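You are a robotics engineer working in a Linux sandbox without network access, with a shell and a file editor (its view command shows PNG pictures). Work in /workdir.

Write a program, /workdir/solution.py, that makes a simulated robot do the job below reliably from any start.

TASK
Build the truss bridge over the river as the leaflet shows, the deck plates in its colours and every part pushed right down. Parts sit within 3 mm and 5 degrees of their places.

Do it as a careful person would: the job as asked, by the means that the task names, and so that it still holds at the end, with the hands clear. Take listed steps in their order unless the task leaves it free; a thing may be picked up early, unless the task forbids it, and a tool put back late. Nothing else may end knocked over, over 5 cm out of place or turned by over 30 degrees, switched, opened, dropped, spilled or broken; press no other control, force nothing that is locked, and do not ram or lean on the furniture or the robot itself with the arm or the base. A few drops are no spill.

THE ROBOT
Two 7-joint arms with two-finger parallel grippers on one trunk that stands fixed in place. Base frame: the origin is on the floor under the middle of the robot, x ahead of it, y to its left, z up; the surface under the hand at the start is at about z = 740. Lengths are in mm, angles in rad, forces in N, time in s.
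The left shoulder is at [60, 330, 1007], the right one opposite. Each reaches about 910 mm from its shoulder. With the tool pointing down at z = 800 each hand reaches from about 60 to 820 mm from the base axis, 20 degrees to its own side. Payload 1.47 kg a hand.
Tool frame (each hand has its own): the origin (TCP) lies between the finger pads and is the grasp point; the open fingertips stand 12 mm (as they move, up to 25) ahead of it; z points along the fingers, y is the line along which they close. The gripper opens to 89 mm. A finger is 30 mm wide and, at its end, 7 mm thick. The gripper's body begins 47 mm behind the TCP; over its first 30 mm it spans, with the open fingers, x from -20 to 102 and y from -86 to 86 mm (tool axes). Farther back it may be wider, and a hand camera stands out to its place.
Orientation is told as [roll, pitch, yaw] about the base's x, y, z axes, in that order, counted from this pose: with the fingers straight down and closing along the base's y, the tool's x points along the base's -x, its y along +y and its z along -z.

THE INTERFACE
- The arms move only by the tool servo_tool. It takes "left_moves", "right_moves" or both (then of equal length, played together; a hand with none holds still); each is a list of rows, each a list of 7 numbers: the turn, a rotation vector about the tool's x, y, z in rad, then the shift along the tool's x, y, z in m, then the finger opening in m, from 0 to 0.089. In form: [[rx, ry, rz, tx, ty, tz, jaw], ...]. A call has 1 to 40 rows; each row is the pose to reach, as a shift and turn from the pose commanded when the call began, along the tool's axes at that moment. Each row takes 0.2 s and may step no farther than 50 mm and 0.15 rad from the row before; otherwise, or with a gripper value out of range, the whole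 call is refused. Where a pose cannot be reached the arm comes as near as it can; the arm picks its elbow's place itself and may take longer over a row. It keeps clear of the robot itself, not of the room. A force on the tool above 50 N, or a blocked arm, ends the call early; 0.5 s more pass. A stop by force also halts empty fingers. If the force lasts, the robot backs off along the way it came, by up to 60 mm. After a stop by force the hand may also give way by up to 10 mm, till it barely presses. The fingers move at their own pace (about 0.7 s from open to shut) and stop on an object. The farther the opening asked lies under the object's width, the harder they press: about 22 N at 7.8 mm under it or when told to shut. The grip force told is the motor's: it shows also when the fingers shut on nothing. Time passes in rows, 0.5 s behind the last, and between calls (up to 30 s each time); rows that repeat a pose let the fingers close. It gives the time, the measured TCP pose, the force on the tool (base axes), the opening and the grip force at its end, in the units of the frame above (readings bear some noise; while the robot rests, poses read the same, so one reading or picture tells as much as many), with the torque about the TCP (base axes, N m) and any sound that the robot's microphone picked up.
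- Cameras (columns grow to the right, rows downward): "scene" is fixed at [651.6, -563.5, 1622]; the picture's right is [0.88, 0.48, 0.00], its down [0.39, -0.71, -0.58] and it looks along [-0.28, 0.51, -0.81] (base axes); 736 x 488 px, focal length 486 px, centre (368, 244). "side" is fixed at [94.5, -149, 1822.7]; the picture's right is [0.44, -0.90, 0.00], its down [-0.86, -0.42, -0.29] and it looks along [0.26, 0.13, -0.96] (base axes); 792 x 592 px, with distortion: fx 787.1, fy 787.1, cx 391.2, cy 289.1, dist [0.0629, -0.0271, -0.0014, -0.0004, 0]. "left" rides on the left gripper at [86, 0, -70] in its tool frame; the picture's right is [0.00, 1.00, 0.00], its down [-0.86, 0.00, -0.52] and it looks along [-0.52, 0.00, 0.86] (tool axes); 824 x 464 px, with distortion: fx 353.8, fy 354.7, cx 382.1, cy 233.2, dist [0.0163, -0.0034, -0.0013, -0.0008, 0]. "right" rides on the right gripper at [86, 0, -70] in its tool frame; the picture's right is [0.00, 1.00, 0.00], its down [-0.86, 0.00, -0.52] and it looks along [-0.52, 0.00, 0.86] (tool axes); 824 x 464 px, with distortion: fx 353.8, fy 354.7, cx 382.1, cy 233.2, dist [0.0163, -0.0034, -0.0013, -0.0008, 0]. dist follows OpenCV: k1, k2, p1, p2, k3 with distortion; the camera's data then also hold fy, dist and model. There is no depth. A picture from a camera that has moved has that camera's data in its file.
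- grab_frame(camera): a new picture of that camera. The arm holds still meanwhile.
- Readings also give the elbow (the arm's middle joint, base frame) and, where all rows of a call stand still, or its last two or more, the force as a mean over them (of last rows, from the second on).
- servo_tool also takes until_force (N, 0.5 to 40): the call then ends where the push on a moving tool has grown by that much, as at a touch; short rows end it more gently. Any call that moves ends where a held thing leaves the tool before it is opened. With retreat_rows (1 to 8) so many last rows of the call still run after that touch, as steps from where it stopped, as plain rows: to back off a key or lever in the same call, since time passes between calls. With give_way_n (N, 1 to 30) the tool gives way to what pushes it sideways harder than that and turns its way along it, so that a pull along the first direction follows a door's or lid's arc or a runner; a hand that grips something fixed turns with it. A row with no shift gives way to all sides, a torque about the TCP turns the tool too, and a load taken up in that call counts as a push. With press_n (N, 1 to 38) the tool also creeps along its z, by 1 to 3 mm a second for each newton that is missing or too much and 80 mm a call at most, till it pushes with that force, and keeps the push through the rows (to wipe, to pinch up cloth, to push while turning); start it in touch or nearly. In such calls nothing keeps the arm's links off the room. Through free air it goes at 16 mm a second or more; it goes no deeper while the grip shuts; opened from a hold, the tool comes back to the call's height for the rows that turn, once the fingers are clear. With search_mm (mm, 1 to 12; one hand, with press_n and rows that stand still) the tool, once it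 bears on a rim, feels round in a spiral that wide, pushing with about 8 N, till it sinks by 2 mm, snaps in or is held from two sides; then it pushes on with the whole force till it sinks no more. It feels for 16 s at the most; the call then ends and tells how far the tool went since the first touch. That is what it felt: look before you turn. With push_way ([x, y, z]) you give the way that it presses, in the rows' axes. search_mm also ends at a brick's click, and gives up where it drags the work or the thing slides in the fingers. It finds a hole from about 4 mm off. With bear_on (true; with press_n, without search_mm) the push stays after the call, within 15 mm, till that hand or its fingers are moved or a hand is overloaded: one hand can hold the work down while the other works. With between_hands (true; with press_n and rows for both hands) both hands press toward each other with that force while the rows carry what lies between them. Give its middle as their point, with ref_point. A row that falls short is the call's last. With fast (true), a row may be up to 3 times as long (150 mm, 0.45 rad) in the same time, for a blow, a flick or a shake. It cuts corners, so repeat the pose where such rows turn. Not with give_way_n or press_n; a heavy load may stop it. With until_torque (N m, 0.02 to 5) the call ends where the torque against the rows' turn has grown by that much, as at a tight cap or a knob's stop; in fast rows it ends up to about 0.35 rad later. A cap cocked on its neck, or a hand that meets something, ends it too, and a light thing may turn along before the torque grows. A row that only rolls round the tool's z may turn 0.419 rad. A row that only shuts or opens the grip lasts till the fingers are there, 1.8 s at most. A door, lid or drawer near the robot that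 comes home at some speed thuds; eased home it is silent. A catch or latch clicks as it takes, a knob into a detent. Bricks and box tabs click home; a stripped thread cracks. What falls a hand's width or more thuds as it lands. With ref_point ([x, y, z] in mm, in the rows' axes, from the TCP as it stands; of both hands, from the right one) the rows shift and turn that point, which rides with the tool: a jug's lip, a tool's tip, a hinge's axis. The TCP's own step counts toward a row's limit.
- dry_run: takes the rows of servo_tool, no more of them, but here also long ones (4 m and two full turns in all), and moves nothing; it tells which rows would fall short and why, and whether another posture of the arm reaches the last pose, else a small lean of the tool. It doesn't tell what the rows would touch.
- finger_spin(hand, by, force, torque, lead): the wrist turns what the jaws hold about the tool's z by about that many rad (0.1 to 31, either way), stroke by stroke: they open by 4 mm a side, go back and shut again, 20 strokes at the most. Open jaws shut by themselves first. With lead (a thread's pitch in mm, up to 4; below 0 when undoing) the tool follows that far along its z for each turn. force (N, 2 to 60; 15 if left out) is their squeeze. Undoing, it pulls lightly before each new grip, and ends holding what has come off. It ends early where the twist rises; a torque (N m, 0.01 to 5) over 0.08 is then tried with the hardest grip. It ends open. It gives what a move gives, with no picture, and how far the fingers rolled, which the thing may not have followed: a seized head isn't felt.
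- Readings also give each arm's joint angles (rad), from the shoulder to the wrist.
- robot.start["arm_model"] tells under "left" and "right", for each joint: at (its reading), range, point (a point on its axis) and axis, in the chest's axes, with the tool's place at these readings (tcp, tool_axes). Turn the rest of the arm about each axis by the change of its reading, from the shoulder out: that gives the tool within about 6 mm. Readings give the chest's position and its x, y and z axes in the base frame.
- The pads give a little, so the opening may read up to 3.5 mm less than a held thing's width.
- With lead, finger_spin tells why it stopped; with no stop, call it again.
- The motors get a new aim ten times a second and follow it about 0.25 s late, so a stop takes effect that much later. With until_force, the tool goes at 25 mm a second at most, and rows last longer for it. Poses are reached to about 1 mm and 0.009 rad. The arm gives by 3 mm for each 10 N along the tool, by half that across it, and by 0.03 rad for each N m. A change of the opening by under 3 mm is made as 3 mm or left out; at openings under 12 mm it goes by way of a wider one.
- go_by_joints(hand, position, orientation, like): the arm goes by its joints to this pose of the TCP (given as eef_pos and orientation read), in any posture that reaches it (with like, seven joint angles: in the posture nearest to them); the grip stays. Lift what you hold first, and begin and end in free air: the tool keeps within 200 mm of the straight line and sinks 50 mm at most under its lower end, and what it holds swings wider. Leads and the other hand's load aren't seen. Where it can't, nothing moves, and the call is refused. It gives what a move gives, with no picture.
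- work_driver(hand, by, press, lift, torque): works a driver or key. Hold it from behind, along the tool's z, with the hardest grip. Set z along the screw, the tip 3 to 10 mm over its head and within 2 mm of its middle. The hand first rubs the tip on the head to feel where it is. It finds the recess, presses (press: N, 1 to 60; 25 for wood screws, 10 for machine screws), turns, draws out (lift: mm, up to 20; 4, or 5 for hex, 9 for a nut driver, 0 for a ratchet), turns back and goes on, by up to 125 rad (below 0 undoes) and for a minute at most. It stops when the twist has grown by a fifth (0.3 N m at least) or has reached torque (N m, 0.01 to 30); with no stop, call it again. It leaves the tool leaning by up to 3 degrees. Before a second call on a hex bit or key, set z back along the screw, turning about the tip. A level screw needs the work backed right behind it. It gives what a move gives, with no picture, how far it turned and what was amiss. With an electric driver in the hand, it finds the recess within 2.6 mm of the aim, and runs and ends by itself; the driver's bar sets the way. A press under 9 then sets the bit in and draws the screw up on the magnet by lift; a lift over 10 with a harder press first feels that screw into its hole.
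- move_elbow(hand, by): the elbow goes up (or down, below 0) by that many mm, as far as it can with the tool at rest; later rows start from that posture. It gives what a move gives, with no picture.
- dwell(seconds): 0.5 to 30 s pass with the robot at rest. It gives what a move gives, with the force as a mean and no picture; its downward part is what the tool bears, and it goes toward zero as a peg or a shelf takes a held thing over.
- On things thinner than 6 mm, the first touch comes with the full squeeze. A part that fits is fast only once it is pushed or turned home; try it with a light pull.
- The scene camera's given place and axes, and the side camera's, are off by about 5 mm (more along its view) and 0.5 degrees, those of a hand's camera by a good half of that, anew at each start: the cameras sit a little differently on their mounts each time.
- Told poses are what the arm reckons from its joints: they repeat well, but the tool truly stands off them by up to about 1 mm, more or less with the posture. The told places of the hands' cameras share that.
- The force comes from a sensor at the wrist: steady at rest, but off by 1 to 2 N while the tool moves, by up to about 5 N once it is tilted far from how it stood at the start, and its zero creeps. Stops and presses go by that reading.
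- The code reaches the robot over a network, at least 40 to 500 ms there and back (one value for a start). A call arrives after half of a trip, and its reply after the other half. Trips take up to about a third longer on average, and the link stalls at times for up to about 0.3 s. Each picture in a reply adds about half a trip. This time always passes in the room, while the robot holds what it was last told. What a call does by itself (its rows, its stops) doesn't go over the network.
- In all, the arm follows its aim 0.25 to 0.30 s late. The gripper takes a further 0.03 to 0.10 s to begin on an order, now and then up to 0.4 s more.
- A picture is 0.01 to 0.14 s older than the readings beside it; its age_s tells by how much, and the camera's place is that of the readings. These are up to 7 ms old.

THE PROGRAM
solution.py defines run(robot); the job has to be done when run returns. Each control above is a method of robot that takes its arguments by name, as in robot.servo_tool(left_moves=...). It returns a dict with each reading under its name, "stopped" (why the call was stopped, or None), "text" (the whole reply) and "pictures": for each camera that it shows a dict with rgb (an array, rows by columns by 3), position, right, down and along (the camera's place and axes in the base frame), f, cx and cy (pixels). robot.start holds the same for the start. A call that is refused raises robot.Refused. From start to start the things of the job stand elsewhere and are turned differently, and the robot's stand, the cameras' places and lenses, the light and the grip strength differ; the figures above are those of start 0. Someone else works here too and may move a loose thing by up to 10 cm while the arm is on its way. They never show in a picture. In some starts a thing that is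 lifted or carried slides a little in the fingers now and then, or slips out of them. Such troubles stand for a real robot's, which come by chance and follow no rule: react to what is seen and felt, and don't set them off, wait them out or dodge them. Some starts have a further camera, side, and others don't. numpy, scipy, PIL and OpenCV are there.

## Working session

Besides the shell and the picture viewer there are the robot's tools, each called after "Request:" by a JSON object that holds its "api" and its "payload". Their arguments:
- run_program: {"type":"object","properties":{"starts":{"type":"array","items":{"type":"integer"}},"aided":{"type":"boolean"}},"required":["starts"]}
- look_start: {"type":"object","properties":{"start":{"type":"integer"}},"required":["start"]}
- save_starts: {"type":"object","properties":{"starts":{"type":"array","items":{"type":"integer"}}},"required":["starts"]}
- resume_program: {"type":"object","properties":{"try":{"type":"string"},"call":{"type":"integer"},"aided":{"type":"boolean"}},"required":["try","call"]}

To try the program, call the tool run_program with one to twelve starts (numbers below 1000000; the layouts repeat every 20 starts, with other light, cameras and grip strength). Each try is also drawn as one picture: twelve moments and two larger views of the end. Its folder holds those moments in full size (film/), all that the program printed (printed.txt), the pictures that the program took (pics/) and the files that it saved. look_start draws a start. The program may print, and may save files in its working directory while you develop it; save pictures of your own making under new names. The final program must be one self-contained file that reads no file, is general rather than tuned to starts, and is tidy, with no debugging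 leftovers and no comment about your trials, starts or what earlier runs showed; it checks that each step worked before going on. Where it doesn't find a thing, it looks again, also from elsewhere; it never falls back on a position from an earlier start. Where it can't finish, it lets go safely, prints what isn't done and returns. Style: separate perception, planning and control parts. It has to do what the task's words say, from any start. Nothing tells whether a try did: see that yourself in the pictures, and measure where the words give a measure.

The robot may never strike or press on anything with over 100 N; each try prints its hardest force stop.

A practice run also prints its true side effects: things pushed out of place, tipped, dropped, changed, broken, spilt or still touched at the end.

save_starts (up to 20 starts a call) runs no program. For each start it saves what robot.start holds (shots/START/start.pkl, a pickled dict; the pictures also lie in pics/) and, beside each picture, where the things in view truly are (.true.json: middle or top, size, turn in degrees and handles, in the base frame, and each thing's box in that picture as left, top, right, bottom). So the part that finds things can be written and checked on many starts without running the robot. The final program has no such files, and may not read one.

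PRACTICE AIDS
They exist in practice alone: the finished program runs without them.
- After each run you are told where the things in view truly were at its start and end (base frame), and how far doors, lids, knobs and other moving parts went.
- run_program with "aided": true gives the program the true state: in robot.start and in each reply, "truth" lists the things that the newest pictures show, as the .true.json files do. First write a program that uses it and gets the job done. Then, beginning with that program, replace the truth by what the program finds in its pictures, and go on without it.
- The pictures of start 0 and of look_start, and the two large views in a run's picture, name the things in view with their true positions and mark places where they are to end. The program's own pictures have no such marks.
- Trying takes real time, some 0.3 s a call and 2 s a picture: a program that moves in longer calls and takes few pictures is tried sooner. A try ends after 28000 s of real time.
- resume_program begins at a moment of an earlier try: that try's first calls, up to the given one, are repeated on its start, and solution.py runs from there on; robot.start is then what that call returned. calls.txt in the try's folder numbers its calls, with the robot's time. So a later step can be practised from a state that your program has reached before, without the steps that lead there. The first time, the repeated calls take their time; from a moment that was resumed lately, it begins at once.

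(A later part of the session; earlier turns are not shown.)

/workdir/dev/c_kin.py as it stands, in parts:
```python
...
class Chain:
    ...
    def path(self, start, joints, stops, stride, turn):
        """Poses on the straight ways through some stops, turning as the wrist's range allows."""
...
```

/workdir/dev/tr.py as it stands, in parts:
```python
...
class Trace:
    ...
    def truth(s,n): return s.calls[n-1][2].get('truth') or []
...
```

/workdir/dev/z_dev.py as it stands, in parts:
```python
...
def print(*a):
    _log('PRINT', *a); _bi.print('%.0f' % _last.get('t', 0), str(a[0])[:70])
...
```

Request:
{"api": "run_program", "payload": {"starts": [322,324,325,326,327,328,329,331,334,335,336,339], "aided": true}}

```text
start 322: the program ran to its end; ended at 1583 s after 647 calls; force stops 0; side effects: none; picture: runs/021_start322/film.png
truly, at the start (base frame, mm): bridge pier middle [497.0, 259.0, 780.0], turned -84.0 degrees; bridge pier middle [264.0, -231.0, 780.0], turned -24.0 degrees; pegged girder middle [269.0, 60.0, 760.0], turned -90.0 degrees; deck plate middle [387.0, -146.0, 756.0], turned -49.0 degrees; deck plate middle [326.0, 424.0, 756.0], turned -100.0 degrees; deck plate middle [395.0, 395.0, 756.0], turned -90.0 degrees; deck plate middle [426.0, -310.0, 756.0], turned 89.0 degrees; deck plate middle [338.0, -333.0, 752.0], turned 84.0 degrees; deck plate middle [521.0, 421.0, 756.0], turned 40.0 degrees; side truss middle [473.0, 60.0, 798.0], turned -90.0 degrees; side truss middle [523.0, 60.0, 798.0], turned -90.0 degrees; notched tie middle [320.0, 278.0, 759.0], turned -90.0 degrees; notched tie middle [320.0, 327.0, 759.0], turned -90.0 degrees; notched tie middle [250.0, -336.0, 748.0], turned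 72.0 degrees; river base middle [370.0, 60.0, 758.0], turned -90.0 degrees; bridge project board middle [395.0, 60.0, 752.0], turned -90.0 degrees
truly, at the end (base frame, mm): bridge pier middle [371.0, 165.0, 785.0], turned -90.0 degrees; bridge pier middle [370.0, -45.0, 785.0], turned -90.0 degrees; pegged girder middle [370.0, 60.0, 814.0], turned 90.0 degrees; deck plate middle [370.0, -49.0, 820.0], turned 91.0 degrees; deck plate middle [371.0, 127.0, 820.0], turned 90.0 degrees; deck plate middle [370.0, 82.0, 820.0], turned 90.0 degrees; deck plate middle [370.0, 39.0, 820.0], turned -90.0 degrees; deck plate middle [371.0, -5.0, 820.0], turned -90.0 degrees; deck plate middle [370.0, 171.0, 820.0], turned -90.0 degrees; side truss middle [401.0, 59.0, 839.0], turned -90.0 degrees; side truss middle [339.0, 60.0, 839.0], turned -90.0 degrees; notched tie middle [370.0, 134.0, 882.0], turned -91.0 degrees; notched tie middle [319.0, 332.0, 759.0], turned -97.0 degrees; notched tie middle [378.0, -112.0, 759.0], turned -96.0 degrees; red plug middle [496.0, -469.0, 747.0], turned -1.0 degrees; green plug middle [466.0, -569.0, 747.0], turned -1.0 degrees
247 The part slipped out of the fingers.
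485 The part slipped out of the fingers.
580 The part slipped out of the fingers.
642 The part slipped out of the fingers.
751 The truss is no longer where it was.
832 The truss did not stay as it was set down.
1021 The fingers did not close on the tie.
1063 The tie is no longer where it was.
1109 The tie is no longer where it was.
1150 The tie is no longer where it was.
1199 The tie is no longer where it was.
1239 The tie is no longer where it was.
1282 The tie is no longer where it was.
1328 The tie is no longer where it was.
1367 The tie is no longer where it was.
1408 The tie is no longer where it was.
1454 The tie is no longer where it was.
1498 The tie is no longer where it was.
1536 The tie is no longer where it was.
1578 The tie is no longer where it was.
1583 Not done:

start 324: the program ran to its end; ended at 918 s after 513 calls; force stops 0; side effects: none; picture: runs/021_start324/film.png
truly, at the start (base frame, mm): bridge pier middle [318.0, 288.0, 780.0], turned 81.0 degrees; bridge pier middle [539.0, -244.0, 781.0], turned -95.0 degrees; pegged girder middle [269.0, 10.0, 760.0], turned -90.0 degrees; deck plate middle [339.0, -237.0, 756.0], turned -65.0 degrees; deck plate middle [305.0, 345.0, 756.0], turned -90.0 degrees; deck plate middle [412.0, 386.0, 756.0], turned -75.0 degrees; deck plate middle [383.0, -431.0, 745.0], turned 37.0 degrees; deck plate middle [283.0, -349.0, 756.0], turned -4.0 degrees; deck plate middle [532.0, 387.0, 756.0], turned -132.0 degrees; side truss middle [473.0, 10.0, 798.0], turned -90.0 degrees; side truss middle [523.0, 10.0, 798.0], turned -90.0 degrees; notched tie middle [320.0, 228.0, 759.0], turned -90.0 degrees; notched tie middle [323.0, 191.0, 759.0], turned 91.0 degrees; notched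 tie middle [244.0, -293.0, 759.0], turned 83.0 degrees; river base middle [370.0, 10.0, 758.0], turned -90.0 degrees; bridge project board middle [395.0, 10.0, 752.0], turned -90.0 degrees
truly, at the end (base frame, mm): bridge pier middle [369.0, 115.0, 785.0], turned -90.0 degrees; bridge pier middle [370.0, -95.0, 785.0], turned 90.0 degrees; pegged girder middle [370.0, 10.0, 814.0], turned 90.0 degrees; deck plate middle [371.0, -100.0, 820.0], turned 91.0 degrees; deck plate middle [370.0, 76.0, 820.0], turned 90.0 degrees; deck plate middle [370.0, 32.0, 820.0], turned 90.0 degrees; deck plate middle [370.0, -11.0, 820.0], turned -90.0 degrees; deck plate middle [370.0, -55.0, 820.0], turned -89.0 degrees; deck plate middle [369.0, 120.0, 820.0], turned 90.0 degrees; side truss middle [339.0, 10.0, 839.0], turned -90.0 degrees; side truss middle [401.0, 10.0, 839.0], turned -90.0 degrees; notched tie middle [369.0, 10.0, 882.0], turned 91.0 degrees; notched tie middle [369.0, 85.0, 882.0], turned 91.0 degrees; notched tie middle [369.0, -65.0, 882.0], turned -90.0 degrees; red plug middle [496.0, -519.0, 747.0], turned -1.0 degrees; green plug middle [466.0, -619.0, 747.0], turned -1.0 degrees
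109 The pier is no longer where it was.
492 The part slipped out of the fingers.
579 The part slipped out of the fingers.
611 The part slipped out of the fingers.
798 The part slipped out of the fingers.
918 The bridge is built.

start 325: the program ran to its end; ended at 960 s after 471 calls; force stops 0; side effects: none; picture: runs/021_start325/film.png
truly, at the start (base frame, mm): bridge pier middle [546.0, 341.0, 780.0], turned -93.0 degrees; bridge pier middle [467.0, -354.0, 770.0], turned -146.0 degrees; pegged girder middle [234.0, 80.0, 758.0], turned -90.0 degrees; deck plate middle [400.0, -193.0, 756.0], turned -23.0 degrees; deck plate middle [305.0, 395.0, 756.0], turned -90.0 degrees; deck plate middle [383.0, 361.0, 756.0], turned -112.0 degrees; deck plate middle [507.0, -241.0, 756.0], turned -77.0 degrees; deck plate middle [370.0, -383.0, 745.0], turned -159.0 degrees; deck plate middle [466.0, 439.0, 756.0], turned -75.0 degrees; side truss middle [473.0, 60.0, 798.0], turned -90.0 degrees; side truss middle [523.0, 60.0, 798.0], turned -90.0 degrees; notched tie middle [306.0, 276.0, 759.0], turned 122.0 degrees; notched tie middle [454.0, 251.0, 759.0], turned 107.0 degrees; notched tie middle [272.0, -354.0, 748.0], turned -56.0 degrees; river base middle [370.0, 60.0, 758.0], turned -90.0 degrees; bridge project board middle [395.0, 60.0, 752.0], turned -90.0 degrees
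truly, at the end (base frame, mm): bridge pier middle [371.0, 165.0, 785.0], turned 90.0 degrees; bridge pier middle [370.0, -45.0, 785.0], turned 90.0 degrees; pegged girder middle [371.0, 61.0, 814.0], turned 90.0 degrees; deck plate middle [370.0, -49.0, 820.0], turned 90.0 degrees; deck plate middle [371.0, 126.0, 820.0], turned 89.0 degrees; deck plate middle [371.0, 82.0, 820.0], turned 90.0 degrees; deck plate middle [370.0, 38.0, 820.0], turned 90.0 degrees; deck plate middle [371.0, -5.0, 820.0], turned 90.0 degrees; deck plate middle [371.0, 171.0, 820.0], turned 90.0 degrees; side truss middle [339.0, 61.0, 839.0], turned -90.0 degrees; side truss middle [401.0, 61.0, 839.0], turned -90.0 degrees; notched tie middle [371.0, 135.0, 882.0], turned 90.0 degrees; notched tie middle [371.0, 61.0, 882.0], turned 90.0 degrees; notched tie middle [370.0, -15.0, 882.0], turned -90.0 degrees; red plug middle [496.0, -469.0, 747.0], turned -1.0 degrees; green plug middle [466.0, -569.0, 747.0], turned -1.0 degrees
162 The part slipped out of the fingers.
639 The part slipped out of the fingers.
808 The part slipped out of the fingers.
960 The bridge is built.

start 326: the program ran to its end; ended at 1104 s after 482 calls; force stops 0; side effects: none; picture: runs/021_start326/film.png
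truly, at the start (base frame, mm): bridge pier middle [409.0, 262.0, 767.0], turned -87.0 degrees; bridge pier middle [367.0, -266.0, 767.0], turned -40.0 degrees; pegged girder middle [269.0, -40.0, 760.0], turned -90.0 degrees; deck plate middle [421.0, -489.0, 745.0], turned -3.0 degrees; deck plate middle [305.0, 295.0, 756.0], turned -90.0 degrees; deck plate middle [400.0, 338.0, 756.0], turned -41.0 degrees; deck plate middle [541.0, -373.0, 756.0], turned 156.0 degrees; deck plate middle [250.0, -484.0, 745.0], turned 12.0 degrees; deck plate middle [518.0, 299.0, 756.0], turned 134.0 degrees; side truss middle [473.0, -40.0, 798.0], turned -90.0 degrees; side truss middle [523.0, -40.0, 798.0], turned -90.0 degrees; notched tie middle [378.0, 150.0, 759.0], turned 84.0 degrees; notched tie middle [299.0, 223.0, 759.0], turned -76.0 degrees; notched tie middle [486.0, -460.0, 754.0], turned -168.0 degrees; river base middle [370.0, -40.0, 758.0], turned -90.0 degrees; bridge project board middle [395.0, -40.0, 752.0], turned -90.0 degrees
truly, at the end (base frame, mm): bridge pier middle [370.0, 65.0, 785.0], turned -90.0 degrees; bridge pier middle [369.0, -145.0, 785.0], turned 90.0 degrees; pegged girder middle [370.0, -41.0, 814.0], turned 90.0 degrees; deck plate middle [368.0, -150.0, 820.0], turned -90.0 degrees; deck plate middle [370.0, 26.0, 820.0], turned 89.0 degrees; deck plate middle [369.0, -19.0, 820.0], turned 89.0 degrees; deck plate middle [369.0, -63.0, 820.0], turned -90.0 degrees; deck plate middle [369.0, -107.0, 820.0], turned -90.0 degrees; deck plate middle [370.0, 69.0, 820.0], turned -91.0 degrees; side truss middle [339.0, -40.0, 839.0], turned -90.0 degrees; side truss middle [401.0, -40.0, 839.0], turned -90.0 degrees; notched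 tie middle [369.0, -40.0, 882.0], turned -90.0 degrees; notched tie middle [369.0, 35.0, 882.0], turned -90.0 degrees; notched tie middle [370.0, -115.0, 882.0], turned 90.0 degrees; red plug middle [496.0, -569.0, 747.0], turned -1.0 degrees; folded blue t-shirt middle [580.0, 501.0, 771.0], turned -89.0 degrees
146 The part slipped out of the fingers.
430 The fingers did not close on the girder.
566 The part slipped out of the fingers.
1103 The bridge is built.

start 327: the program ran to its end; ended at 901 s after 479 calls; force stops 0; side effects: none; picture: runs/021_start327/film.png
truly, at the start (base frame, mm): bridge pier middle [502.0, 188.0, 780.0], turned -83.0 degrees; bridge pier middle [484.0, -151.0, 767.0], turned -59.0 degrees; pegged girder middle [269.0, 10.0, 760.0], turned -90.0 degrees; deck plate middle [484.0, -433.0, 745.0], turned -106.0 degrees; deck plate middle [275.0, 378.0, 756.0], turned -37.0 degrees; deck plate middle [395.0, 345.0, 756.0], turned -90.0 degrees; deck plate middle [561.0, -281.0, 753.0], turned -30.0 degrees; deck plate middle [325.0, -337.0, 756.0], turned 148.0 degrees; deck plate middle [650.0, 352.0, 745.0], turned -162.0 degrees; side truss middle [473.0, 10.0, 798.0], turned -90.0 degrees; side truss middle [523.0, 10.0, 798.0], turned -90.0 degrees; notched tie middle [341.0, 228.0, 759.0], turned -94.0 degrees; notched tie middle [388.0, 299.0, 759.0], turned 93.0 degrees; notched tie middle [348.0, -227.0, 759.0], turned -176.0 degrees; river base middle [370.0, 10.0, 758.0], turned -90.0 degrees; bridge project board middle [395.0, 10.0, 752.0], turned -90.0 degrees
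truly, at the end (base frame, mm): bridge pier middle [370.0, 114.0, 785.0], turned -90.0 degrees; bridge pier middle [369.0, -96.0, 785.0], turned -90.0 degrees; pegged girder middle [370.0, 10.0, 814.0], turned 90.0 degrees; deck plate middle [369.0, -100.0, 820.0], turned 90.0 degrees; deck plate middle [370.0, 76.0, 820.0], turned 90.0 degrees; deck plate middle [370.0, 32.0, 820.0], turned 91.0 degrees; deck plate middle [369.0, -13.0, 820.0], turned 90.0 degrees; deck plate middle [369.0, -56.0, 820.0], turned -90.0 degrees; deck plate middle [370.0, 120.0, 820.0], turned 91.0 degrees; side truss middle [338.0, 9.0, 839.0], turned -90.0 degrees; side truss middle [400.0, 10.0, 839.0], turned -90.0 degrees; notched tie middle [370.0, 84.0, 882.0], turned 90.0 degrees; notched tie middle [369.0, 10.0, 882.0], turned 90.0 degrees; notched tie middle [369.0, -65.0, 882.0], turned 90.0 degrees; red plug middle [496.0, -519.0, 747.0], turned -1.0 degrees; green plug middle [466.0, -619.0, 747.0], turned -1.0 degrees
604 The part slipped out of the fingers.
745 The part slipped out of the fingers.
901 The bridge is built.

start 328: the program ran to its end; ended at 1149 s after 489 calls; force stops 0; side effects: none; picture: runs/021_start328/film.png
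truly, at the start (base frame, mm): bridge pier middle [629.0, 228.0, 770.0], turned 49.0 degrees; bridge pier middle [445.0, -274.0, 781.0], turned -123.0 degrees; pegged girder middle [319.0, -40.0, 760.0], turned -90.0 degrees; deck plate middle [473.0, -358.0, 756.0], turned 34.0 degrees; deck plate middle [392.0, 230.0, 756.0], turned 2.0 degrees; deck plate middle [476.0, 254.0, 756.0], turned 178.0 degrees; deck plate middle [610.0, -384.0, 752.0], turned 0.0 degrees; deck plate middle [353.0, -449.0, 745.0], turned -2.0 degrees; deck plate middle [562.0, 316.0, 756.0], turned -36.0 degrees; side truss middle [523.0, -40.0, 798.0], turned -90.0 degrees; side truss middle [573.0, -40.0, 798.0], turned -90.0 degrees; notched tie middle [331.0, 161.0, 759.0], turned -173.0 degrees; notched tie middle [506.0, 165.0, 759.0], turned 79.0 degrees; notched tie middle [268.0, -339.0, 748.0], turned 10.0 degrees; river base middle [420.0, -40.0, 758.0], turned -90.0 degrees; bridge project board middle [445.0, -40.0, 752.0], turned -90.0 degrees
truly, at the end (base frame, mm): bridge pier middle [420.0, 66.0, 785.0], turned -90.0 degrees; bridge pier middle [420.0, -144.0, 785.0], turned 90.0 degrees; pegged girder middle [420.0, -39.0, 814.0], turned 90.0 degrees; deck plate middle [420.0, -149.0, 820.0], turned -92.0 degrees; deck plate middle [420.0, 27.0, 820.0], turned -90.0 degrees; deck plate middle [420.0, -17.0, 820.0], turned 90.0 degrees; deck plate middle [419.0, -61.0, 820.0], turned -90.0 degrees; deck plate middle [419.0, -105.0, 820.0], turned -90.0 degrees; deck plate middle [420.0, 71.0, 820.0], turned 90.0 degrees; side truss middle [389.0, -39.0, 839.0], turned -90.0 degrees; side truss middle [451.0, -38.0, 839.0], turned -90.0 degrees; notched tie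 middle [420.0, -38.0, 882.0], turned -89.0 degrees; notched tie middle [420.0, 37.0, 882.0], turned -89.0 degrees; notched tie middle [421.0, -114.0, 882.0], turned -89.0 degrees; red plug middle [546.0, -569.0, 747.0], turned -1.0 degrees; folded blue t-shirt middle [630.0, 501.0, 771.0], turned -89.0 degrees
552 The part slipped out of the fingers.
734 The part slipped out of the fingers.
807 The tie is no longer where it was.
853 The part slipped out of the fingers.
1004 The part slipped out of the fingers.
1149 The bridge is built.

start 329: the program ran to its end; ended at 1008 s after 493 calls; force stops 1, the hardest at 50 N; side effects: none; picture: runs/021_start329/film.png
truly, at the start (base frame, mm): bridge pier middle [603.0, 386.0, 756.0], turned 150.0 degrees; bridge pier middle [485.0, -273.0, 780.0], turned 26.0 degrees; pegged girder middle [269.0, 60.0, 760.0], turned -90.0 degrees; deck plate middle [400.0, -237.0, 756.0], turned -10.0 degrees; deck plate middle [375.0, 319.0, 756.0], turned -180.0 degrees; deck plate middle [457.0, 347.0, 756.0], turned 81.0 degrees; deck plate middle [608.0, -286.0, 745.0], turned 164.0 degrees; deck plate middle [406.0, -364.0, 745.0], turned -73.0 degrees; deck plate middle [494.0, 420.0, 756.0], turned 18.0 degrees; side truss middle [473.0, 60.0, 798.0], turned -90.0 degrees; side truss middle [523.0, 60.0, 798.0], turned -90.0 degrees; notched tie middle [331.0, 266.0, 759.0], turned 77.0 degrees; notched tie middle [297.0, 340.0, 759.0], turned -71.0 degrees; notched tie middle [285.0, -196.0, 759.0], turned -47.0 degrees; river base middle [370.0, 60.0, 758.0], turned -90.0 degrees; bridge project board middle [395.0, 60.0, 752.0], turned -90.0 degrees
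truly, at the end (base frame, mm): bridge pier middle [371.0, 165.0, 785.0], turned 90.0 degrees; bridge pier middle [371.0, -45.0, 785.0], turned -90.0 degrees; pegged girder middle [370.0, 61.0, 814.0], turned 90.0 degrees; deck plate middle [369.0, -49.0, 820.0], turned 90.0 degrees; deck plate middle [370.0, 127.0, 820.0], turned -90.0 degrees; deck plate middle [370.0, 83.0, 820.0], turned -90.0 degrees; deck plate middle [370.0, 39.0, 820.0], turned -90.0 degrees; deck plate middle [370.0, -5.0, 820.0], turned 90.0 degrees; deck plate middle [370.0, 170.0, 820.0], turned 90.0 degrees; side truss middle [340.0, 60.0, 839.0], turned -90.0 degrees; side truss middle [402.0, 60.0, 839.0], turned -90.0 degrees; notched tie middle [371.0, 135.0, 882.0], turned -90.0 degrees; notched tie middle [370.0, 60.0, 882.0], turned -90.0 degrees; notched tie middle [371.0, -15.0, 882.0], turned -90.0 degrees; red plug middle [496.0, -469.0, 747.0], turned -1.0 degrees; green plug middle [466.0, -569.0, 747.0], turned -1.0 degrees
130 The part slipped out of the fingers.
326 The part slipped out of the fingers.
519 The fingers did not close on the plate.
630 The part slipped out of the fingers.
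694 The part slipped out of the fingers.
951 The part slipped out of the fingers.
1008 The bridge is built.

start 331: the program ran to its end; ended at 1048 s after 438 calls; force stops 0; side effects: none; picture: runs/021_start331/film.png
truly, at the start (base frame, mm): bridge pier middle [498.0, 320.0, 780.0], turned 175.0 degrees; bridge pier middle [432.0, -183.0, 780.0], turned -35.0 degrees; pegged girder middle [419.0, 60.0, 760.0], turned -90.0 degrees; deck plate middle [517.0, -257.0, 756.0], turned 35.0 degrees; deck plate middle [435.0, 377.0, 756.0], turned -2.0 degrees; deck plate middle [571.0, 370.0, 756.0], turned 89.0 degrees; deck plate middle [672.0, -309.0, 756.0], turned -10.0 degrees; deck plate middle [408.0, -322.0, 756.0], turned 168.0 degrees; deck plate middle [806.0, 300.0, 745.0], turned 0.0 degrees; side truss middle [623.0, 60.0, 798.0], turned -90.0 degrees; side truss middle [673.0, 60.0, 798.0], turned -90.0 degrees; notched tie middle [568.0, 435.0, 759.0], turned 127.0 degrees; notched tie middle [655.0, 411.0, 759.0], turned 34.0 degrees; notched tie middle [561.0, -374.0, 748.0], turned -112.0 degrees; river base middle [520.0, 60.0, 758.0], turned -90.0 degrees; bridge project board middle [545.0, 60.0, 752.0], turned -90.0 degrees
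truly, at the end (base frame, mm): bridge pier middle [520.0, 166.0, 785.0], turned -90.0 degrees; bridge pier middle [520.0, -44.0, 785.0], turned -90.0 degrees; pegged girder middle [520.0, 61.0, 814.0], turned 90.0 degrees; deck plate middle [520.0, -49.0, 820.0], turned -89.0 degrees; deck plate middle [519.0, 122.0, 828.0], turned 90.0 degrees; deck plate middle [520.0, 83.0, 820.0], turned -90.0 degrees; deck plate middle [520.0, 39.0, 820.0], turned 91.0 degrees; deck plate middle [519.0, -6.0, 820.0], turned -89.0 degrees; deck plate middle [520.0, 170.0, 820.0], turned -90.0 degrees; side truss middle [489.0, 61.0, 839.0], turned -90.0 degrees; side truss middle [551.0, 60.0, 839.0], turned -90.0 degrees; notched tie middle [520.0, 136.0, 882.0], turned -90.0 degrees; notched tie middle [520.0, 60.0, 882.0], turned -91.0 degrees; notched tie middle [520.0, -14.0, 882.0], turned -90.0 degrees; red plug middle [646.0, -468.0, 747.0], turned -1.0 degrees; green plug middle [616.0, -569.0, 747.0], turned -1.0 degrees
401 The part slipped out of the fingers.
700 The part slipped out of the fingers.
848 The tie does not sit right.
922 The part slipped out of the fingers.
1047 The bridge is built.

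start 334: the program ran to its end; ended at 1600 s after 571 calls; force stops 0; side effects: none; picture: runs/021_start334/film.png
truly, at the start (base frame, mm): bridge pier middle [470.0, 195.0, 782.0], turned -90.0 degrees; bridge pier middle [391.0, -307.0, 780.0], turned 25.0 degrees; pegged girder middle [253.0, 9.0, 760.0], turned 85.0 degrees; deck plate middle [389.0, -466.0, 745.0], turned -142.0 degrees; deck plate middle [305.0, 295.0, 756.0], turned -90.0 degrees; deck plate middle [390.0, 311.0, 756.0], turned 6.0 degrees; deck plate middle [543.0, -355.0, 756.0], turned 54.0 degrees; deck plate middle [295.0, -336.0, 756.0], turned 38.0 degrees; deck plate middle [455.0, 300.0, 756.0], turned 171.0 degrees; side truss middle [473.0, -40.0, 798.0], turned -90.0 degrees; side truss middle [523.0, -40.0, 798.0], turned -90.0 degrees; notched tie middle [576.0, 287.0, 746.0], turned -179.0 degrees; notched tie middle [307.0, 195.0, 759.0], turned -45.0 degrees; notched tie middle [286.0, -250.0, 759.0], turned 116.0 degrees; bridge leaflet middle [674.0, -54.0, 873.0], turned -90.0 degrees; bridge project board middle [395.0, -40.0, 752.0], turned -90.0 degrees
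truly, at the end (base frame, mm): bridge pier middle [370.0, 65.0, 785.0], turned -90.0 degrees; bridge pier middle [369.0, -146.0, 785.0], turned -90.0 degrees; pegged girder middle [369.0, -40.0, 814.0], turned -90.0 degrees; deck plate middle [368.0, -150.0, 820.0], turned 89.0 degrees; deck plate middle [370.0, 26.0, 820.0], turned 89.0 degrees; deck plate middle [370.0, -18.0, 820.0], turned -90.0 degrees; deck plate middle [369.0, -61.0, 820.0], turned -90.0 degrees; deck plate middle [369.0, -106.0, 820.0], turned -91.0 degrees; deck plate middle [370.0, 70.0, 820.0], turned -88.0 degrees; side truss middle [339.0, -40.0, 839.0], turned -90.0 degrees; side truss middle [401.0, -41.0, 839.0], turned -90.0 degrees; notched tie middle [360.0, 38.0, 898.0], turned -78.0 degrees; notched tie middle [370.0, 35.0, 882.0], turned -90.0 degrees; notched tie middle [369.0, -115.0, 882.0], turned 90.0 degrees; red plug middle [496.0, -569.0, 747.0], turned -1.0 degrees; folded blue t-shirt middle [580.0, 501.0, 771.0], turned -89.0 degrees
263 The part slipped out of the fingers.
570 The part slipped out of the fingers.
629 The fingers did not close on the tie.
903 The part slipped out of the fingers.
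1141 No part can be brought to the tie at (0, 0) on the base.
1348 No part can be brought to the tie at (0, 0) on the base.
1563 No part can be brought to the tie at (0, 0) on the base.
1563 No part can be brought to the tie at (0, 0) on the base.
1600 Not done:

start 335: the program ran to its end; ended at 1762 s after 609 calls; force stops 0; side effects: bridge tie3 on the floor; picture: runs/021_start335/film.png
truly, at the start (base frame, mm): bridge pier middle [396.0, 274.0, 781.0], turned 130.0 degrees; bridge pier middle [560.0, -375.0, 756.0], turned 89.0 degrees; pegged girder middle [269.0, 60.0, 760.0], turned -90.0 degrees; deck plate middle [323.0, -165.0, 756.0], turned -82.0 degrees; deck plate middle [283.0, 407.0, 756.0], turned -134.0 degrees; deck plate middle [358.0, 360.0, 756.0], turned 71.0 degrees; deck plate middle [380.0, -314.0, 756.0], turned 172.0 degrees; deck plate middle [272.0, -393.0, 745.0], turned 119.0 degrees; deck plate middle [470.0, 419.0, 756.0], turned 4.0 degrees; side truss middle [473.0, 60.0, 798.0], turned -90.0 degrees; side truss middle [523.0, 60.0, 798.0], turned -90.0 degrees; notched tie middle [527.0, 344.0, 759.0], turned 72.0 degrees; notched tie middle [292.0, 275.0, 759.0], turned -99.0 degrees; notched tie middle [233.0, -244.0, 757.0], turned -138.0 degrees; river base middle [370.0, 60.0, 758.0], turned -90.0 degrees; bridge project board middle [395.0, 60.0, 752.0], turned -90.0 degrees
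truly, at the end (base frame, mm): bridge pier middle [370.0, 166.0, 785.0], turned 90.0 degrees; bridge pier middle [370.0, -44.0, 785.0], turned 90.0 degrees; pegged girder middle [370.0, 61.0, 814.0], turned -90.0 degrees; deck plate middle [371.0, -49.0, 820.0], turned 91.0 degrees; deck plate middle [370.0, 127.0, 820.0], turned 91.0 degrees; deck plate middle [370.0, 83.0, 820.0], turned -89.0 degrees; deck plate middle [370.0, 39.0, 820.0], turned -89.0 degrees; deck plate middle [370.0, -5.0, 820.0], turned -89.0 degrees; deck plate middle [369.0, 171.0, 820.0], turned -89.0 degrees; side truss middle [339.0, 60.0, 839.0], turned -90.0 degrees; side truss middle [401.0, 60.0, 839.0], turned -90.0 degrees; notched tie middle [370.0, -16.0, 882.0], turned -90.0 degrees; notched tie middle [370.0, 135.0, 882.0], turned 91.0 degrees; notched tie middle [554.0, -182.0, 8.0], turned 143.0 degrees; red plug middle [496.0, -469.0, 747.0], turned -1.0 degrees; green plug middle [466.0, -569.0, 747.0], turned -1.0 degrees
242 The part slipped out of the fingers.
459 The fingers met something on their way to the plate.
484 The fingers met something on their way to the plate.
706 The fingers did not close on the tie.
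825 The part slipped out of the fingers.
1149 No part can be brought to the tie at (0, 0) on the base.
1324 No part can be brought to the tie at (0, 0) on the base.
1520 No part can be brought to the tie at (0, 0) on the base.
1733 No part can be brought to the tie at (0, 0) on the base.
1762 Not done:

start 336: the program ran to its end; ended at 1022 s after 490 calls; force stops 0; side effects: none; picture: runs/021_start336/film.png
truly, at the start (base frame, mm): bridge pier middle [620.0, 245.0, 782.0], turned -90.0 degrees; bridge pier middle [674.0, -191.0, 780.0], turned -165.0 degrees; pegged girder middle [398.0, -3.0, 760.0], turned -96.0 degrees; deck plate middle [547.0, -292.0, 756.0], turned -130.0 degrees; deck plate middle [439.0, 369.0, 756.0], turned 51.0 degrees; deck plate middle [545.0, 345.0, 756.0], turned -90.0 degrees; deck plate middle [632.0, -426.0, 745.0], turned 10.0 degrees; deck plate middle [384.0, -309.0, 754.0], turned -156.0 degrees; deck plate middle [786.0, 326.0, 745.0], turned -71.0 degrees; side truss middle [623.0, 10.0, 798.0], turned -90.0 degrees; side truss middle [673.0, 10.0, 798.0], turned -90.0 degrees; notched tie middle [470.0, 228.0, 759.0], turned -90.0 degrees; notched tie middle [635.0, 318.0, 759.0], turned -132.0 degrees; notched tie middle [367.0, -212.0, 746.0], turned 8.0 degrees; river base middle [520.0, 10.0, 758.0], turned -90.0 degrees; bridge project board middle [545.0, 10.0, 752.0], turned -90.0 degrees
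truly, at the end (base frame, mm): bridge pier middle [519.0, 115.0, 785.0], turned -90.0 degrees; bridge pier middle [520.0, -95.0, 785.0], turned 90.0 degrees; pegged girder middle [519.0, 10.0, 814.0], turned 91.0 degrees; deck plate middle [521.0, -100.0, 820.0], turned 93.0 degrees; deck plate middle [518.0, 76.0, 820.0], turned -89.0 degrees; deck plate middle [519.0, 33.0, 820.0], turned 91.0 degrees; deck plate middle [520.0, -12.0, 820.0], turned -89.0 degrees; deck plate middle [520.0, -55.0, 820.0], turned 91.0 degrees; deck plate middle [519.0, 120.0, 820.0], turned 91.0 degrees; side truss middle [489.0, 10.0, 839.0], turned -90.0 degrees; side truss middle [550.0, 10.0, 839.0], turned -90.0 degrees; notched tie middle [520.0, 85.0, 882.0], turned -90.0 degrees; notched tie middle [519.0, 10.0, 882.0], turned 90.0 degrees; notched tie middle [520.0, -65.0, 882.0], turned 90.0 degrees; red plug middle [646.0, -518.0, 747.0], turned -1.0 degrees; green plug middle [616.0, -619.0, 747.0], turned -1.0 degrees
248 The girder does not sit right.
477 The fingers did not close on the plate.
757 The part slipped out of the fingers.
806 The part slipped out of the fingers.
1022 The bridge is built.

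start 339: the program ran to its end; ended at 1035 s after 319 calls; force stops 0; side effects: none; picture: runs/021_start339/film.png
truly, at the start (base frame, mm): bridge pier middle [702.0, 403.0, 756.0], turned 164.0 degrees; bridge pier middle [526.0, -308.0, 769.0], turned -119.0 degrees; pegged girder middle [369.0, 110.0, 760.0], turned -90.0 degrees; deck plate middle [522.0, -197.0, 756.0], turned 26.0 degrees; deck plate middle [405.0, 445.0, 756.0], turned -90.0 degrees; deck plate middle [481.0, 461.0, 756.0], turned 51.0 degrees; deck plate middle [606.0, -181.0, 756.0], turned 93.0 degrees; deck plate middle [349.0, -235.0, 756.0], turned -64.0 degrees; deck plate middle [566.0, 473.0, 756.0], turned -143.0 degrees; side truss middle [573.0, 110.0, 798.0], turned -90.0 degrees; side truss middle [623.0, 110.0, 798.0], turned -90.0 degrees; notched tie middle [405.0, 337.0, 759.0], turned 101.0 degrees; notched tie middle [490.0, 327.0, 759.0], turned 175.0 degrees; notched tie middle [471.0, -109.0, 759.0], turned 98.0 degrees; river base middle [470.0, 110.0, 758.0], turned -90.0 degrees; bridge project board middle [495.0, 110.0, 752.0], turned -90.0 degrees
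truly, at the end (base frame, mm): bridge pier middle [471.0, 215.0, 785.0], turned -90.0 degrees; bridge pier middle [469.0, 5.0, 785.0], turned 90.0 degrees; pegged girder middle [10.0, 205.0, 55.0], turned -178.0 degrees; deck plate middle [522.0, -197.0, 756.0], turned 26.0 degrees; deck plate middle [405.0, 445.0, 756.0], turned -90.0 degrees; deck plate middle [481.0, 461.0, 756.0], turned 51.0 degrees; deck plate middle [606.0, -181.0, 756.0], turned 93.0 degrees; deck plate middle [349.0, -235.0, 756.0], turned -64.0 degrees; deck plate middle [566.0, 473.0, 756.0], turned -143.0 degrees; side truss middle [573.0, 110.0, 798.0], turned -90.0 degrees; side truss middle [623.0, 110.0, 798.0], turned -90.0 degrees; notched tie middle [403.0, 336.0, 759.0], turned 101.0 degrees; notched tie middle [504.0, 312.0, 759.0], turned 153.0 degrees; notched tie middle [471.0, -109.0, 759.0], turned 98.0 degrees; red plug middle [596.0, -419.0, 747.0], turned -1.0 degrees; green plug middle [566.0, -519.0, 747.0], turned -1.0 degrees
291 The part slipped out of the fingers.
438 The part slipped out of the fingers.
634 No part can be brought to the girder at (0, 0) on the base.
818 No part can be brought to the girder at (0, 0) on the base.
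1010 No part can be brought to the girder at (0, 0) on the base.
1010 No part can be brought to the girder at (0, 0) on the base.
1034 Not done:
```

```bash
cd /workdir; grep -n "Move\|Drag\|DROP\|PRINT" runs/021_start331/out.txt | cut -c1-200
```

```text
28:  96.5 #43 Move left wood pier at [497.9 319.8 780.6] tilt 0.0 | err [-0.1 -0.2  0.6] truetilt 0 pick [497.9 319.8 806.2] [-0.0, 0.0, -1.0] jaw 50 the pier at (-105, 0) on the base
45: 166.4 #63 Move right wood pier at [ 433.1 -184.4  780.6] tilt 0.0 | err [ 1.1 -1.4  0.6] truetilt 0 pick [ 433.1 -184.4  806.2] [0.0, 0.0, -1.0] jaw 50 the pier at (105, 0) on the base
62: 238.1 #87 Move left wood girder at [419.9  60.5 760.6] tilt 0.0 | err [0.9 0.5 0.6] truetilt 0 pick [419.9  60.5 776.5] [0.0, -0.0, -1.0] jaw 55 the girder at (0, 0) on the base
78: 290.7 #109 Move left blue plate at [570.6 370.1 756.6] tilt 0.0 | err [-0.4  0.1  0.6] truetilt 0 pick [570.6 370.1 776. ] [0.0, 0.0, -1.0] jaw 68 the blue plate at (-22, 0) on the base
92: 334.8 #130 Move right blue plate at [ 673.2 -310.7  755.4] tilt 3.7 | err [ 1.2 -1.7 -0.6] truetilt 0 pick [ 673.4 -312.   774.8] [-0.01, 0.06, -1.0] jaw 68 the blue plate at (22, 0) on the base
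106: 379.4 #151 Move left yellow plate at [434.7 376.5 756.6] tilt 0.0 | err [-0.3 -0.5  0.6] truetilt 0 pick [434.7 376.5 776. ] [0.0, 0.0, -1.0] jaw 68 the yellow plate at (-66, 0) on the base
111: 400.6 #160 PRINT The part slipped out of the fingers.
125: 417.5 #167 Move left yellow plate at [434.7 377.1 756.6] tilt 0.0 | err [-0.3  0.1  0.6] truetilt 0 pick [445.2 376.9 776. ] [0.0, -0.0, -1.0] jaw 68 the yellow plate at (-66, 0) on the base
142: 460.0 #187 Move right yellow plate at [ 408.9 -323.6  755.8] tilt 22.8 | err [ 0.9 -0.6  0.8] truetilt 21 pick [ 408.6 -332.3  776.6] [0.02, 0.39, -0.92] jaw 68 the yellow plate at (66, 0) on the
156: 504.6 #208 Move right red plate at [ 518.  -258.6  756.6] tilt 0.0 | err [ 1.  -1.6  0.6] truetilt 0 pick [ 518.  -258.6  776. ] [-0.0, -0.0, -1.0] jaw 68 the red plate at (110, 0) on the base
173: 554.3 #230 Drag left red plate at [807.4 302.1 745.6] tilt 0.0 | err [1.4 2.1 0.6] truetilt 0 pick [807.5 302.1 779.1] [0.42, -0.31, -0.85] jaw 0 None
177: 589.7 #239 Move left red plate at [837.6 331.9 745.6] tilt 0.0 | err [-1.4  1.9  0.6] truetilt 0 pick [831.7 331.8 768.1] [0.26, 0.0, -0.97] jaw 59 None
185: 638.4 #258 Move left red plate at [489.1 309.9 756.6] tilt 0.0 | err [ 0.1 -0.1  0.6] truetilt 0 pick [489.1 309.9 776. ] [0.0, 0.0, -1.0] jaw 68 the red plate at (-110, 0) on the base
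202: 681.6 #279 Move left wood truss at [622.9  60.1 798.6] tilt 0.0 | err [-0.1  0.1  0.6] truetilt 0 pick [622.9  60.1 845.1] [0.0, -0.0, -1.0] jaw 24 the truss at (0, -31) on the base
206: 696.3 #286 DROP truss 9 of 11
208: 700.1 #287 PRINT The part slipped out of the fingers.
216: 720.8 #295 Move left wood truss at [488.   61.5 839.2] tilt 0.0 | err [ 0.  -0.5  0.2] truetilt 0 pick [488.   61.5 885.8] [-0.0, 0.0, -1.0] jaw 24 the truss at (0, -31) on the base
234: 765.0 #315 Move left wood truss at [672.9  60.2 798.6] tilt 0.0 | err [-0.1  0.2  0.6] truetilt 0 pick [672.9  60.2 845.1] [0.0, -0.0, -1.0] jaw 24 the truss at (0, 31) on the base
252: 804.4 #335 Move left wood tie at [566.5 436.4 759.6] tilt 0.0 | err [-1.5  1.4  0.6] truetilt 0 pick [566.5 436.4 777.9] [-0.0, 0.0, -1.0] jaw 30 the tie at (-75, 0) on the base
266: 848.4 #355 PRINT The tie does not sit right.
271: 864.6 #361 Move left wood tie at [519.3 135.3 882.4] tilt 0.0 | err [-0.7  0.3  0.4] truetilt 0 pick [519.3 135.3 900.8] [0.0, -0.0, -1.0] jaw 30 the tie at (-75, 0) on the base
286: 898.0 #380 Move right wood tie at [ 562.1 -375.4  748.6] tilt 0.0 | err [ 1.1 -1.4  0.6] truetilt 0 pick [ 562.1 -375.4  766.9] [-0.0, -0.0, -1.0] jaw 30 the tie at (75, 0) on the base
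290: 917.8 #388 DROP tie 10 of 28
293: 921.9 #389 PRINT The part slipped out of the fingers.
297: 938.2 #396 Move right wood tie at [ 521.7 -301.8  761.6] tilt 0.3 | err [-0.3 -1.8  2.6] truetilt 0 pick [ 521.8 -301.9  780. ] [-0.0, 0.0, -1.0] jaw 30 the tie at (75, 0) on the base
314: 997.3 #416 Move left wood tie at [654.2 412.6 759.6] tilt 0.0 | err [-0.8  1.6  0.6] truetilt 0 pick [654.2 412.6 777.9] [0.0, 0.0, -1.0] jaw 30 the tie at (0, 0) on the base
330:1047.4 #438 PRINT The bridge is built.
```

```bash
cd /workdir && sed -n '106,141p;202,233p' runs/021_start331/out.txt | cut -c1-210; python - <<'E'
import sys; sys.path.insert(0,'/workdir/dev')
from tr import *
T=Trace('021_start331'); last=None
for n in T.states:
    p=[(t['centre'],t['tilt']) for t in T.truth(n) if t['name']=='deck plate' and abs(t['centre'][1]-125)<12 and abs(t['centre'][0]-520)<15]
    if p and str(p)!=last: print(n,p); last=str(p)
E
```

```text
 379.4 #151 Move left yellow plate at [434.7 376.5 756.6] tilt 0.0 | err [-0.3 -0.5  0.6] truetilt 0 pick [434.7 376.5 776. ] [0.0, 0.0, -1.0] jaw 68 the yellow plate at (-66, 0) on the base
 386.3 #153    elbow [0.47, -0.8, -0.66, 2.46, -0.47, 1.38, -1.51] [-0.06, -0.62, -0.28, 2.48, -0.17, 1.27, -1.8]
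 390.0 #155   confirm True 0.88 yellow plate at [434.8 377.  756.6] tilt 0.0 | err [-0.2 -0.   0.6] truetilt 0
 397.3 #159   follow True 0.77 yellow plate at [435.  377.1 756.2] tilt 0.5 | err [0.  0.1 0.2] truetilt 0
 400.6 #160    STOP stopped in row 4 (left hand): the held thing left the tool; the commanded pose is now the measured one
 400.6 #160 PRINT The part slipped out of the fingers.
 417.5 #167   confirm True 0.82 red plate at [807.4 302.1 745.6] tilt 0.0 | err [1.4 2.1 0.6] truetilt 0
 417.5 #167   confirm True 0.88 wood tie at [654.2 412.6 759.6] tilt 0.0 | err [-0.8  1.6  0.6] truetilt 0
 417.5 #167   confirm True 0.84 wood tie at [567.1 436.  759.6] tilt 0.0 | err [-0.9  1.   0.6] truetilt 0
 417.5 #167   candidates plate yellow False 0s [('0.94', [435.0, 377.0, 757.0])]
 417.5 #167   known wood truss at [622.9  60.1 798.6] tilt 0.0 | err [-0.1  0.1  0.6] truetilt 0
 417.5 #167   known wood truss at [672.9  60.2 798.6] tilt 0.0 | err [-0.1  0.2  0.6] truetilt 0
 417.5 #167   known yellow plate at [ 408.9 -323.6  755.8] tilt 22.8 | err [ 0.9 -0.6  0.8] truetilt 21
 417.5 #167   known red plate at [ 518.  -258.6  756.6] tilt 0.0 | err [ 1.  -1.6  0.6] truetilt 0
 417.5 #167   known red plate at [807.4 302.1 745.6] tilt 0.0 | err [1.4 2.1 0.6] truetilt 0
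 417.5 #167   known wood tie at [654.2 412.6 759.6] tilt 0.0 | err [-0.8  1.6  0.6] truetilt 0
 417.5 #167   known wood tie at [ 562.1 -375.4  748.6] tilt 0.0 | err [ 1.1 -1.4  0.6] truetilt 0
 417.5 #167   known wood tie at [567.1 436.  759.6] tilt 0.0 | err [-0.9  1.   0.6] truetilt 0
 417.5 #167   known yellow plate at [434.7 377.1 756.6] tilt 0.0 | err [-0.3  0.1  0.6] truetilt 0
 417.5 #167 Move left yellow plate at [434.7 377.1 756.6] tilt 0.0 | err [-0.3  0.1  0.6] truetilt 0 pick [445.2 376.9 776. ] [0.0, -0.0, -1.0] jaw 68 the yellow plate at (-66, 0) on the base
 423.7 #169   confirm True 0.88 yellow plate at [435.3 377.1 756.6] tilt 0.0 | err [0.3 0.1 0.6] truetilt 0
 430.9 #173   follow True 0.83 yellow plate at [435.3 377.  756.4] tilt 0.3 | err [0.3 0.  0.4] truetilt 0
 433.9 #174   picked 50.0 27.8 to [519.7 124.8 821.3]
 438.4 #176   follow True 0.87 yellow plate at [519.7 124.9 850.8] tilt 0.3 | err [-0.3 -0.1  0.8] truetilt 0
 438.4 #176    seated wood girder at [520.2  59.3 814.1] tilt 0.0 | err [ 0.2 -1.7  0.1] truetilt 0
 443.5 #178   lowered 8.6 F [0.6, 0.3, 1.0] off [ 0.3 -0.2  8.6] [ 0.3  0.1 -0.1]
 449.1 #179    STOP stopped in row 3 (left hand): it sank and bears again, or is held from two sides; the commanded pose is now the measured one
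 449.1 #179    TXT the left tool went since the first touch: [0.4, 4.1, -8.1]
 449.1 #179   pressed {'search_mm': 3} [ 1.   4.  -8.4] F [0.0, 0.4, 1.5]
 450.4 #180   centred [-1.5 -3.4  0.2] [-1.1 -1.8  0.2] F [0.7, 0.7, 0.5]
 452.0 #181   pressed {'slant': 0.4} [-0.1  0.  -0.1] F [-0.6, 0.8, 10.6]
 452.0 #182   follow True 0.85 yellow plate at [520.  126.8 820.1] tilt 0.3 | err [ 0.  -0.2  0.1] truetilt 0
 452.0 #182   seats True [[0.1, 1.4, -0.1], [0.1, 1.4, -0.0]]
 460.0 #187   follow True 0.81 yellow plate at [520.  127.  819.8] tilt 0.6 | err [-0.  -0.  -0.2] truetilt 0
 460.0 #187   seats True [[0.1, 1.6, -0.3], [0.1, 1.7, -0.3]]
 460.0 #187    seated yellow plate at [519.9 127.2 820. ] tilt 0.0 | err [-0.1  0.2  0. ] truetilt 0
 681.6 #279 Move left wood truss at [622.9  60.1 798.6] tilt 0.0 | err [-0.1  0.1  0.6] truetilt 0 pick [622.9  60.1 845.1] [0.0, -0.0, -1.0] jaw 24 the truss at (0, -31) on the base
 685.5 #281   confirm True 0.90 wood truss at [622.6  59.9 798.6] tilt 0.0 | err [-0.4 -0.1  0.6] truetilt 0
 693.1 #285   follow True 0.87 wood truss at [623.   60.  798.5] tilt 0.4 | err [0.  0.  0.5] truetilt 0
 696.3 #286   picked 5.6 27.3 to [489.3  60.3 842.8]
 696.3 #286 DROP truss 9 of 11
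 700.1 #287    STOP INJECTED: the held thing left the tool; the commanded pose is now the measured one
 700.1 #287 PRINT The part slipped out of the fingers.
 720.8 #295   confirm True 0.89 wood tie at [566.5 436.4 759.6] tilt 0.0 | err [-1.5  1.4  0.6] truetilt 0
 720.8 #295   candidates truss wood False 7s [('0.90', [488.0, 62.0, 843.0]), ('0.60', [488.0, 94.0, 842.0]), ('0.58', [488.0, 29.0, 842.0]), ('0.21', [625.0, 60.0, 802.0]), ('0.14', [622.0, 93.0, 794.0]), ('0.
 720.8 #295   known wood truss at [672.9  60.2 798.6] tilt 0.0 | err [-0.1  0.2  0.6] truetilt 0
 720.8 #295   known wood tie at [654.2 412.6 759.6] tilt 0.0 | err [-0.8  1.6  0.6] truetilt 0
 720.8 #295   known wood tie at [ 562.1 -375.4  748.6] tilt 0.0 | err [ 1.1 -1.4  0.6] truetilt 0
 720.8 #295   known wood tie at [566.5 436.4 759.6] tilt 0.0 | err [-1.5  1.4  0.6] truetilt 0
 720.8 #295   known wood truss at [488.   61.5 839.2] tilt 0.0 | err [ 0.  -0.5  0.2] truetilt 0
 720.8 #295 Move left wood truss at [488.   61.5 839.2] tilt 0.0 | err [ 0.  -0.5  0.2] truetilt 0 pick [488.   61.5 885.8] [-0.0, 0.0, -1.0] jaw 24 the truss at (0, -31) on the base
 731.3 #297   confirm True 0.82 wood truss at [487.7  61.6 839.3] tilt 0.0 | err [-0.3 -0.4  0.3] truetilt 0
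 738.4 #301   follow True 0.90 wood truss at [487.7  61.8 839.6] tilt 0.6 | err [-0.3 -0.2  0.6] truetilt 1
 741.4 #302   picked 6.0 27.0 to [489.3  60.3 842.8]
 743.5 #304   follow True 0.86 wood truss at [489.6  60.7 869.2] tilt 0.4 | err [-0.4  0.7  0.2] truetilt 0
 743.5 #304    seated wood pier at [519.3 166.1 785.6] tilt 0.0 | err [0.3 0.1 0.6] truetilt 0
 743.5 #304    seated wood pier at [520.5 -44.3 785.5] tilt 0.0 | err [ 0.5 -0.3  0.5] truetilt 0
 748.7 #306   lowered 10.2 F [-0.1, 0.3, 0.5] off [ 0.3  0.3 10.2] [ 0.2 -0.1  0.2]
 753.9 #307    STOP stopped in row 3 (left hand): it sank and bears again, or is held from two sides; the commanded pose is now the measured one
 753.9 #307    TXT the left tool went since the first touch: [-1.8, 1.4, -10.4]
 753.9 #307   pressed {'search_mm': 3} [ -1.2   1.3 -10.4] F [-0.2, -0.4, 1.6]
 755.1 #308   centred [ 0.8 -2.4  0.2] [ 1.1 -1.9  0.1] F [-0.7, 1.4, 0.9]
 756.7 #309   pressed {'slant': 0.4} [-0.6  0.1 -0.3] F [-0.6, 1.1, 10.7]
 756.7 #310   follow True 0.79 wood truss at [488.6  62.4 840. ] tilt 1.8 | err [-0.4  2.4  1. ] truetilt 0
 756.7 #310   seats True [[-0.7, 2.8, 3.8], [0.4, 2.9, -2.8]]
 765.0 #315   follow True 0.80 wood truss at [488.6  60.7 839.3] tilt 0.1 | err [-0.4  0.7  0.3] truetilt 0
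 765.0 #315   seats True [[-0.6, 0.1, -0.3], [0.1, 0.1, -0.2]]
 765.0 #315    seated wood truss at [488.6  60.7 839.2] tilt 0.0 | err [-0.4  0.7  0.2] truetilt 0
176 [([520.0, 125.0, 850.0], 0)]
182 [([520.0, 127.0, 820.0], 0)]
274 [([519.0, 122.0, 828.0], 5)]
```

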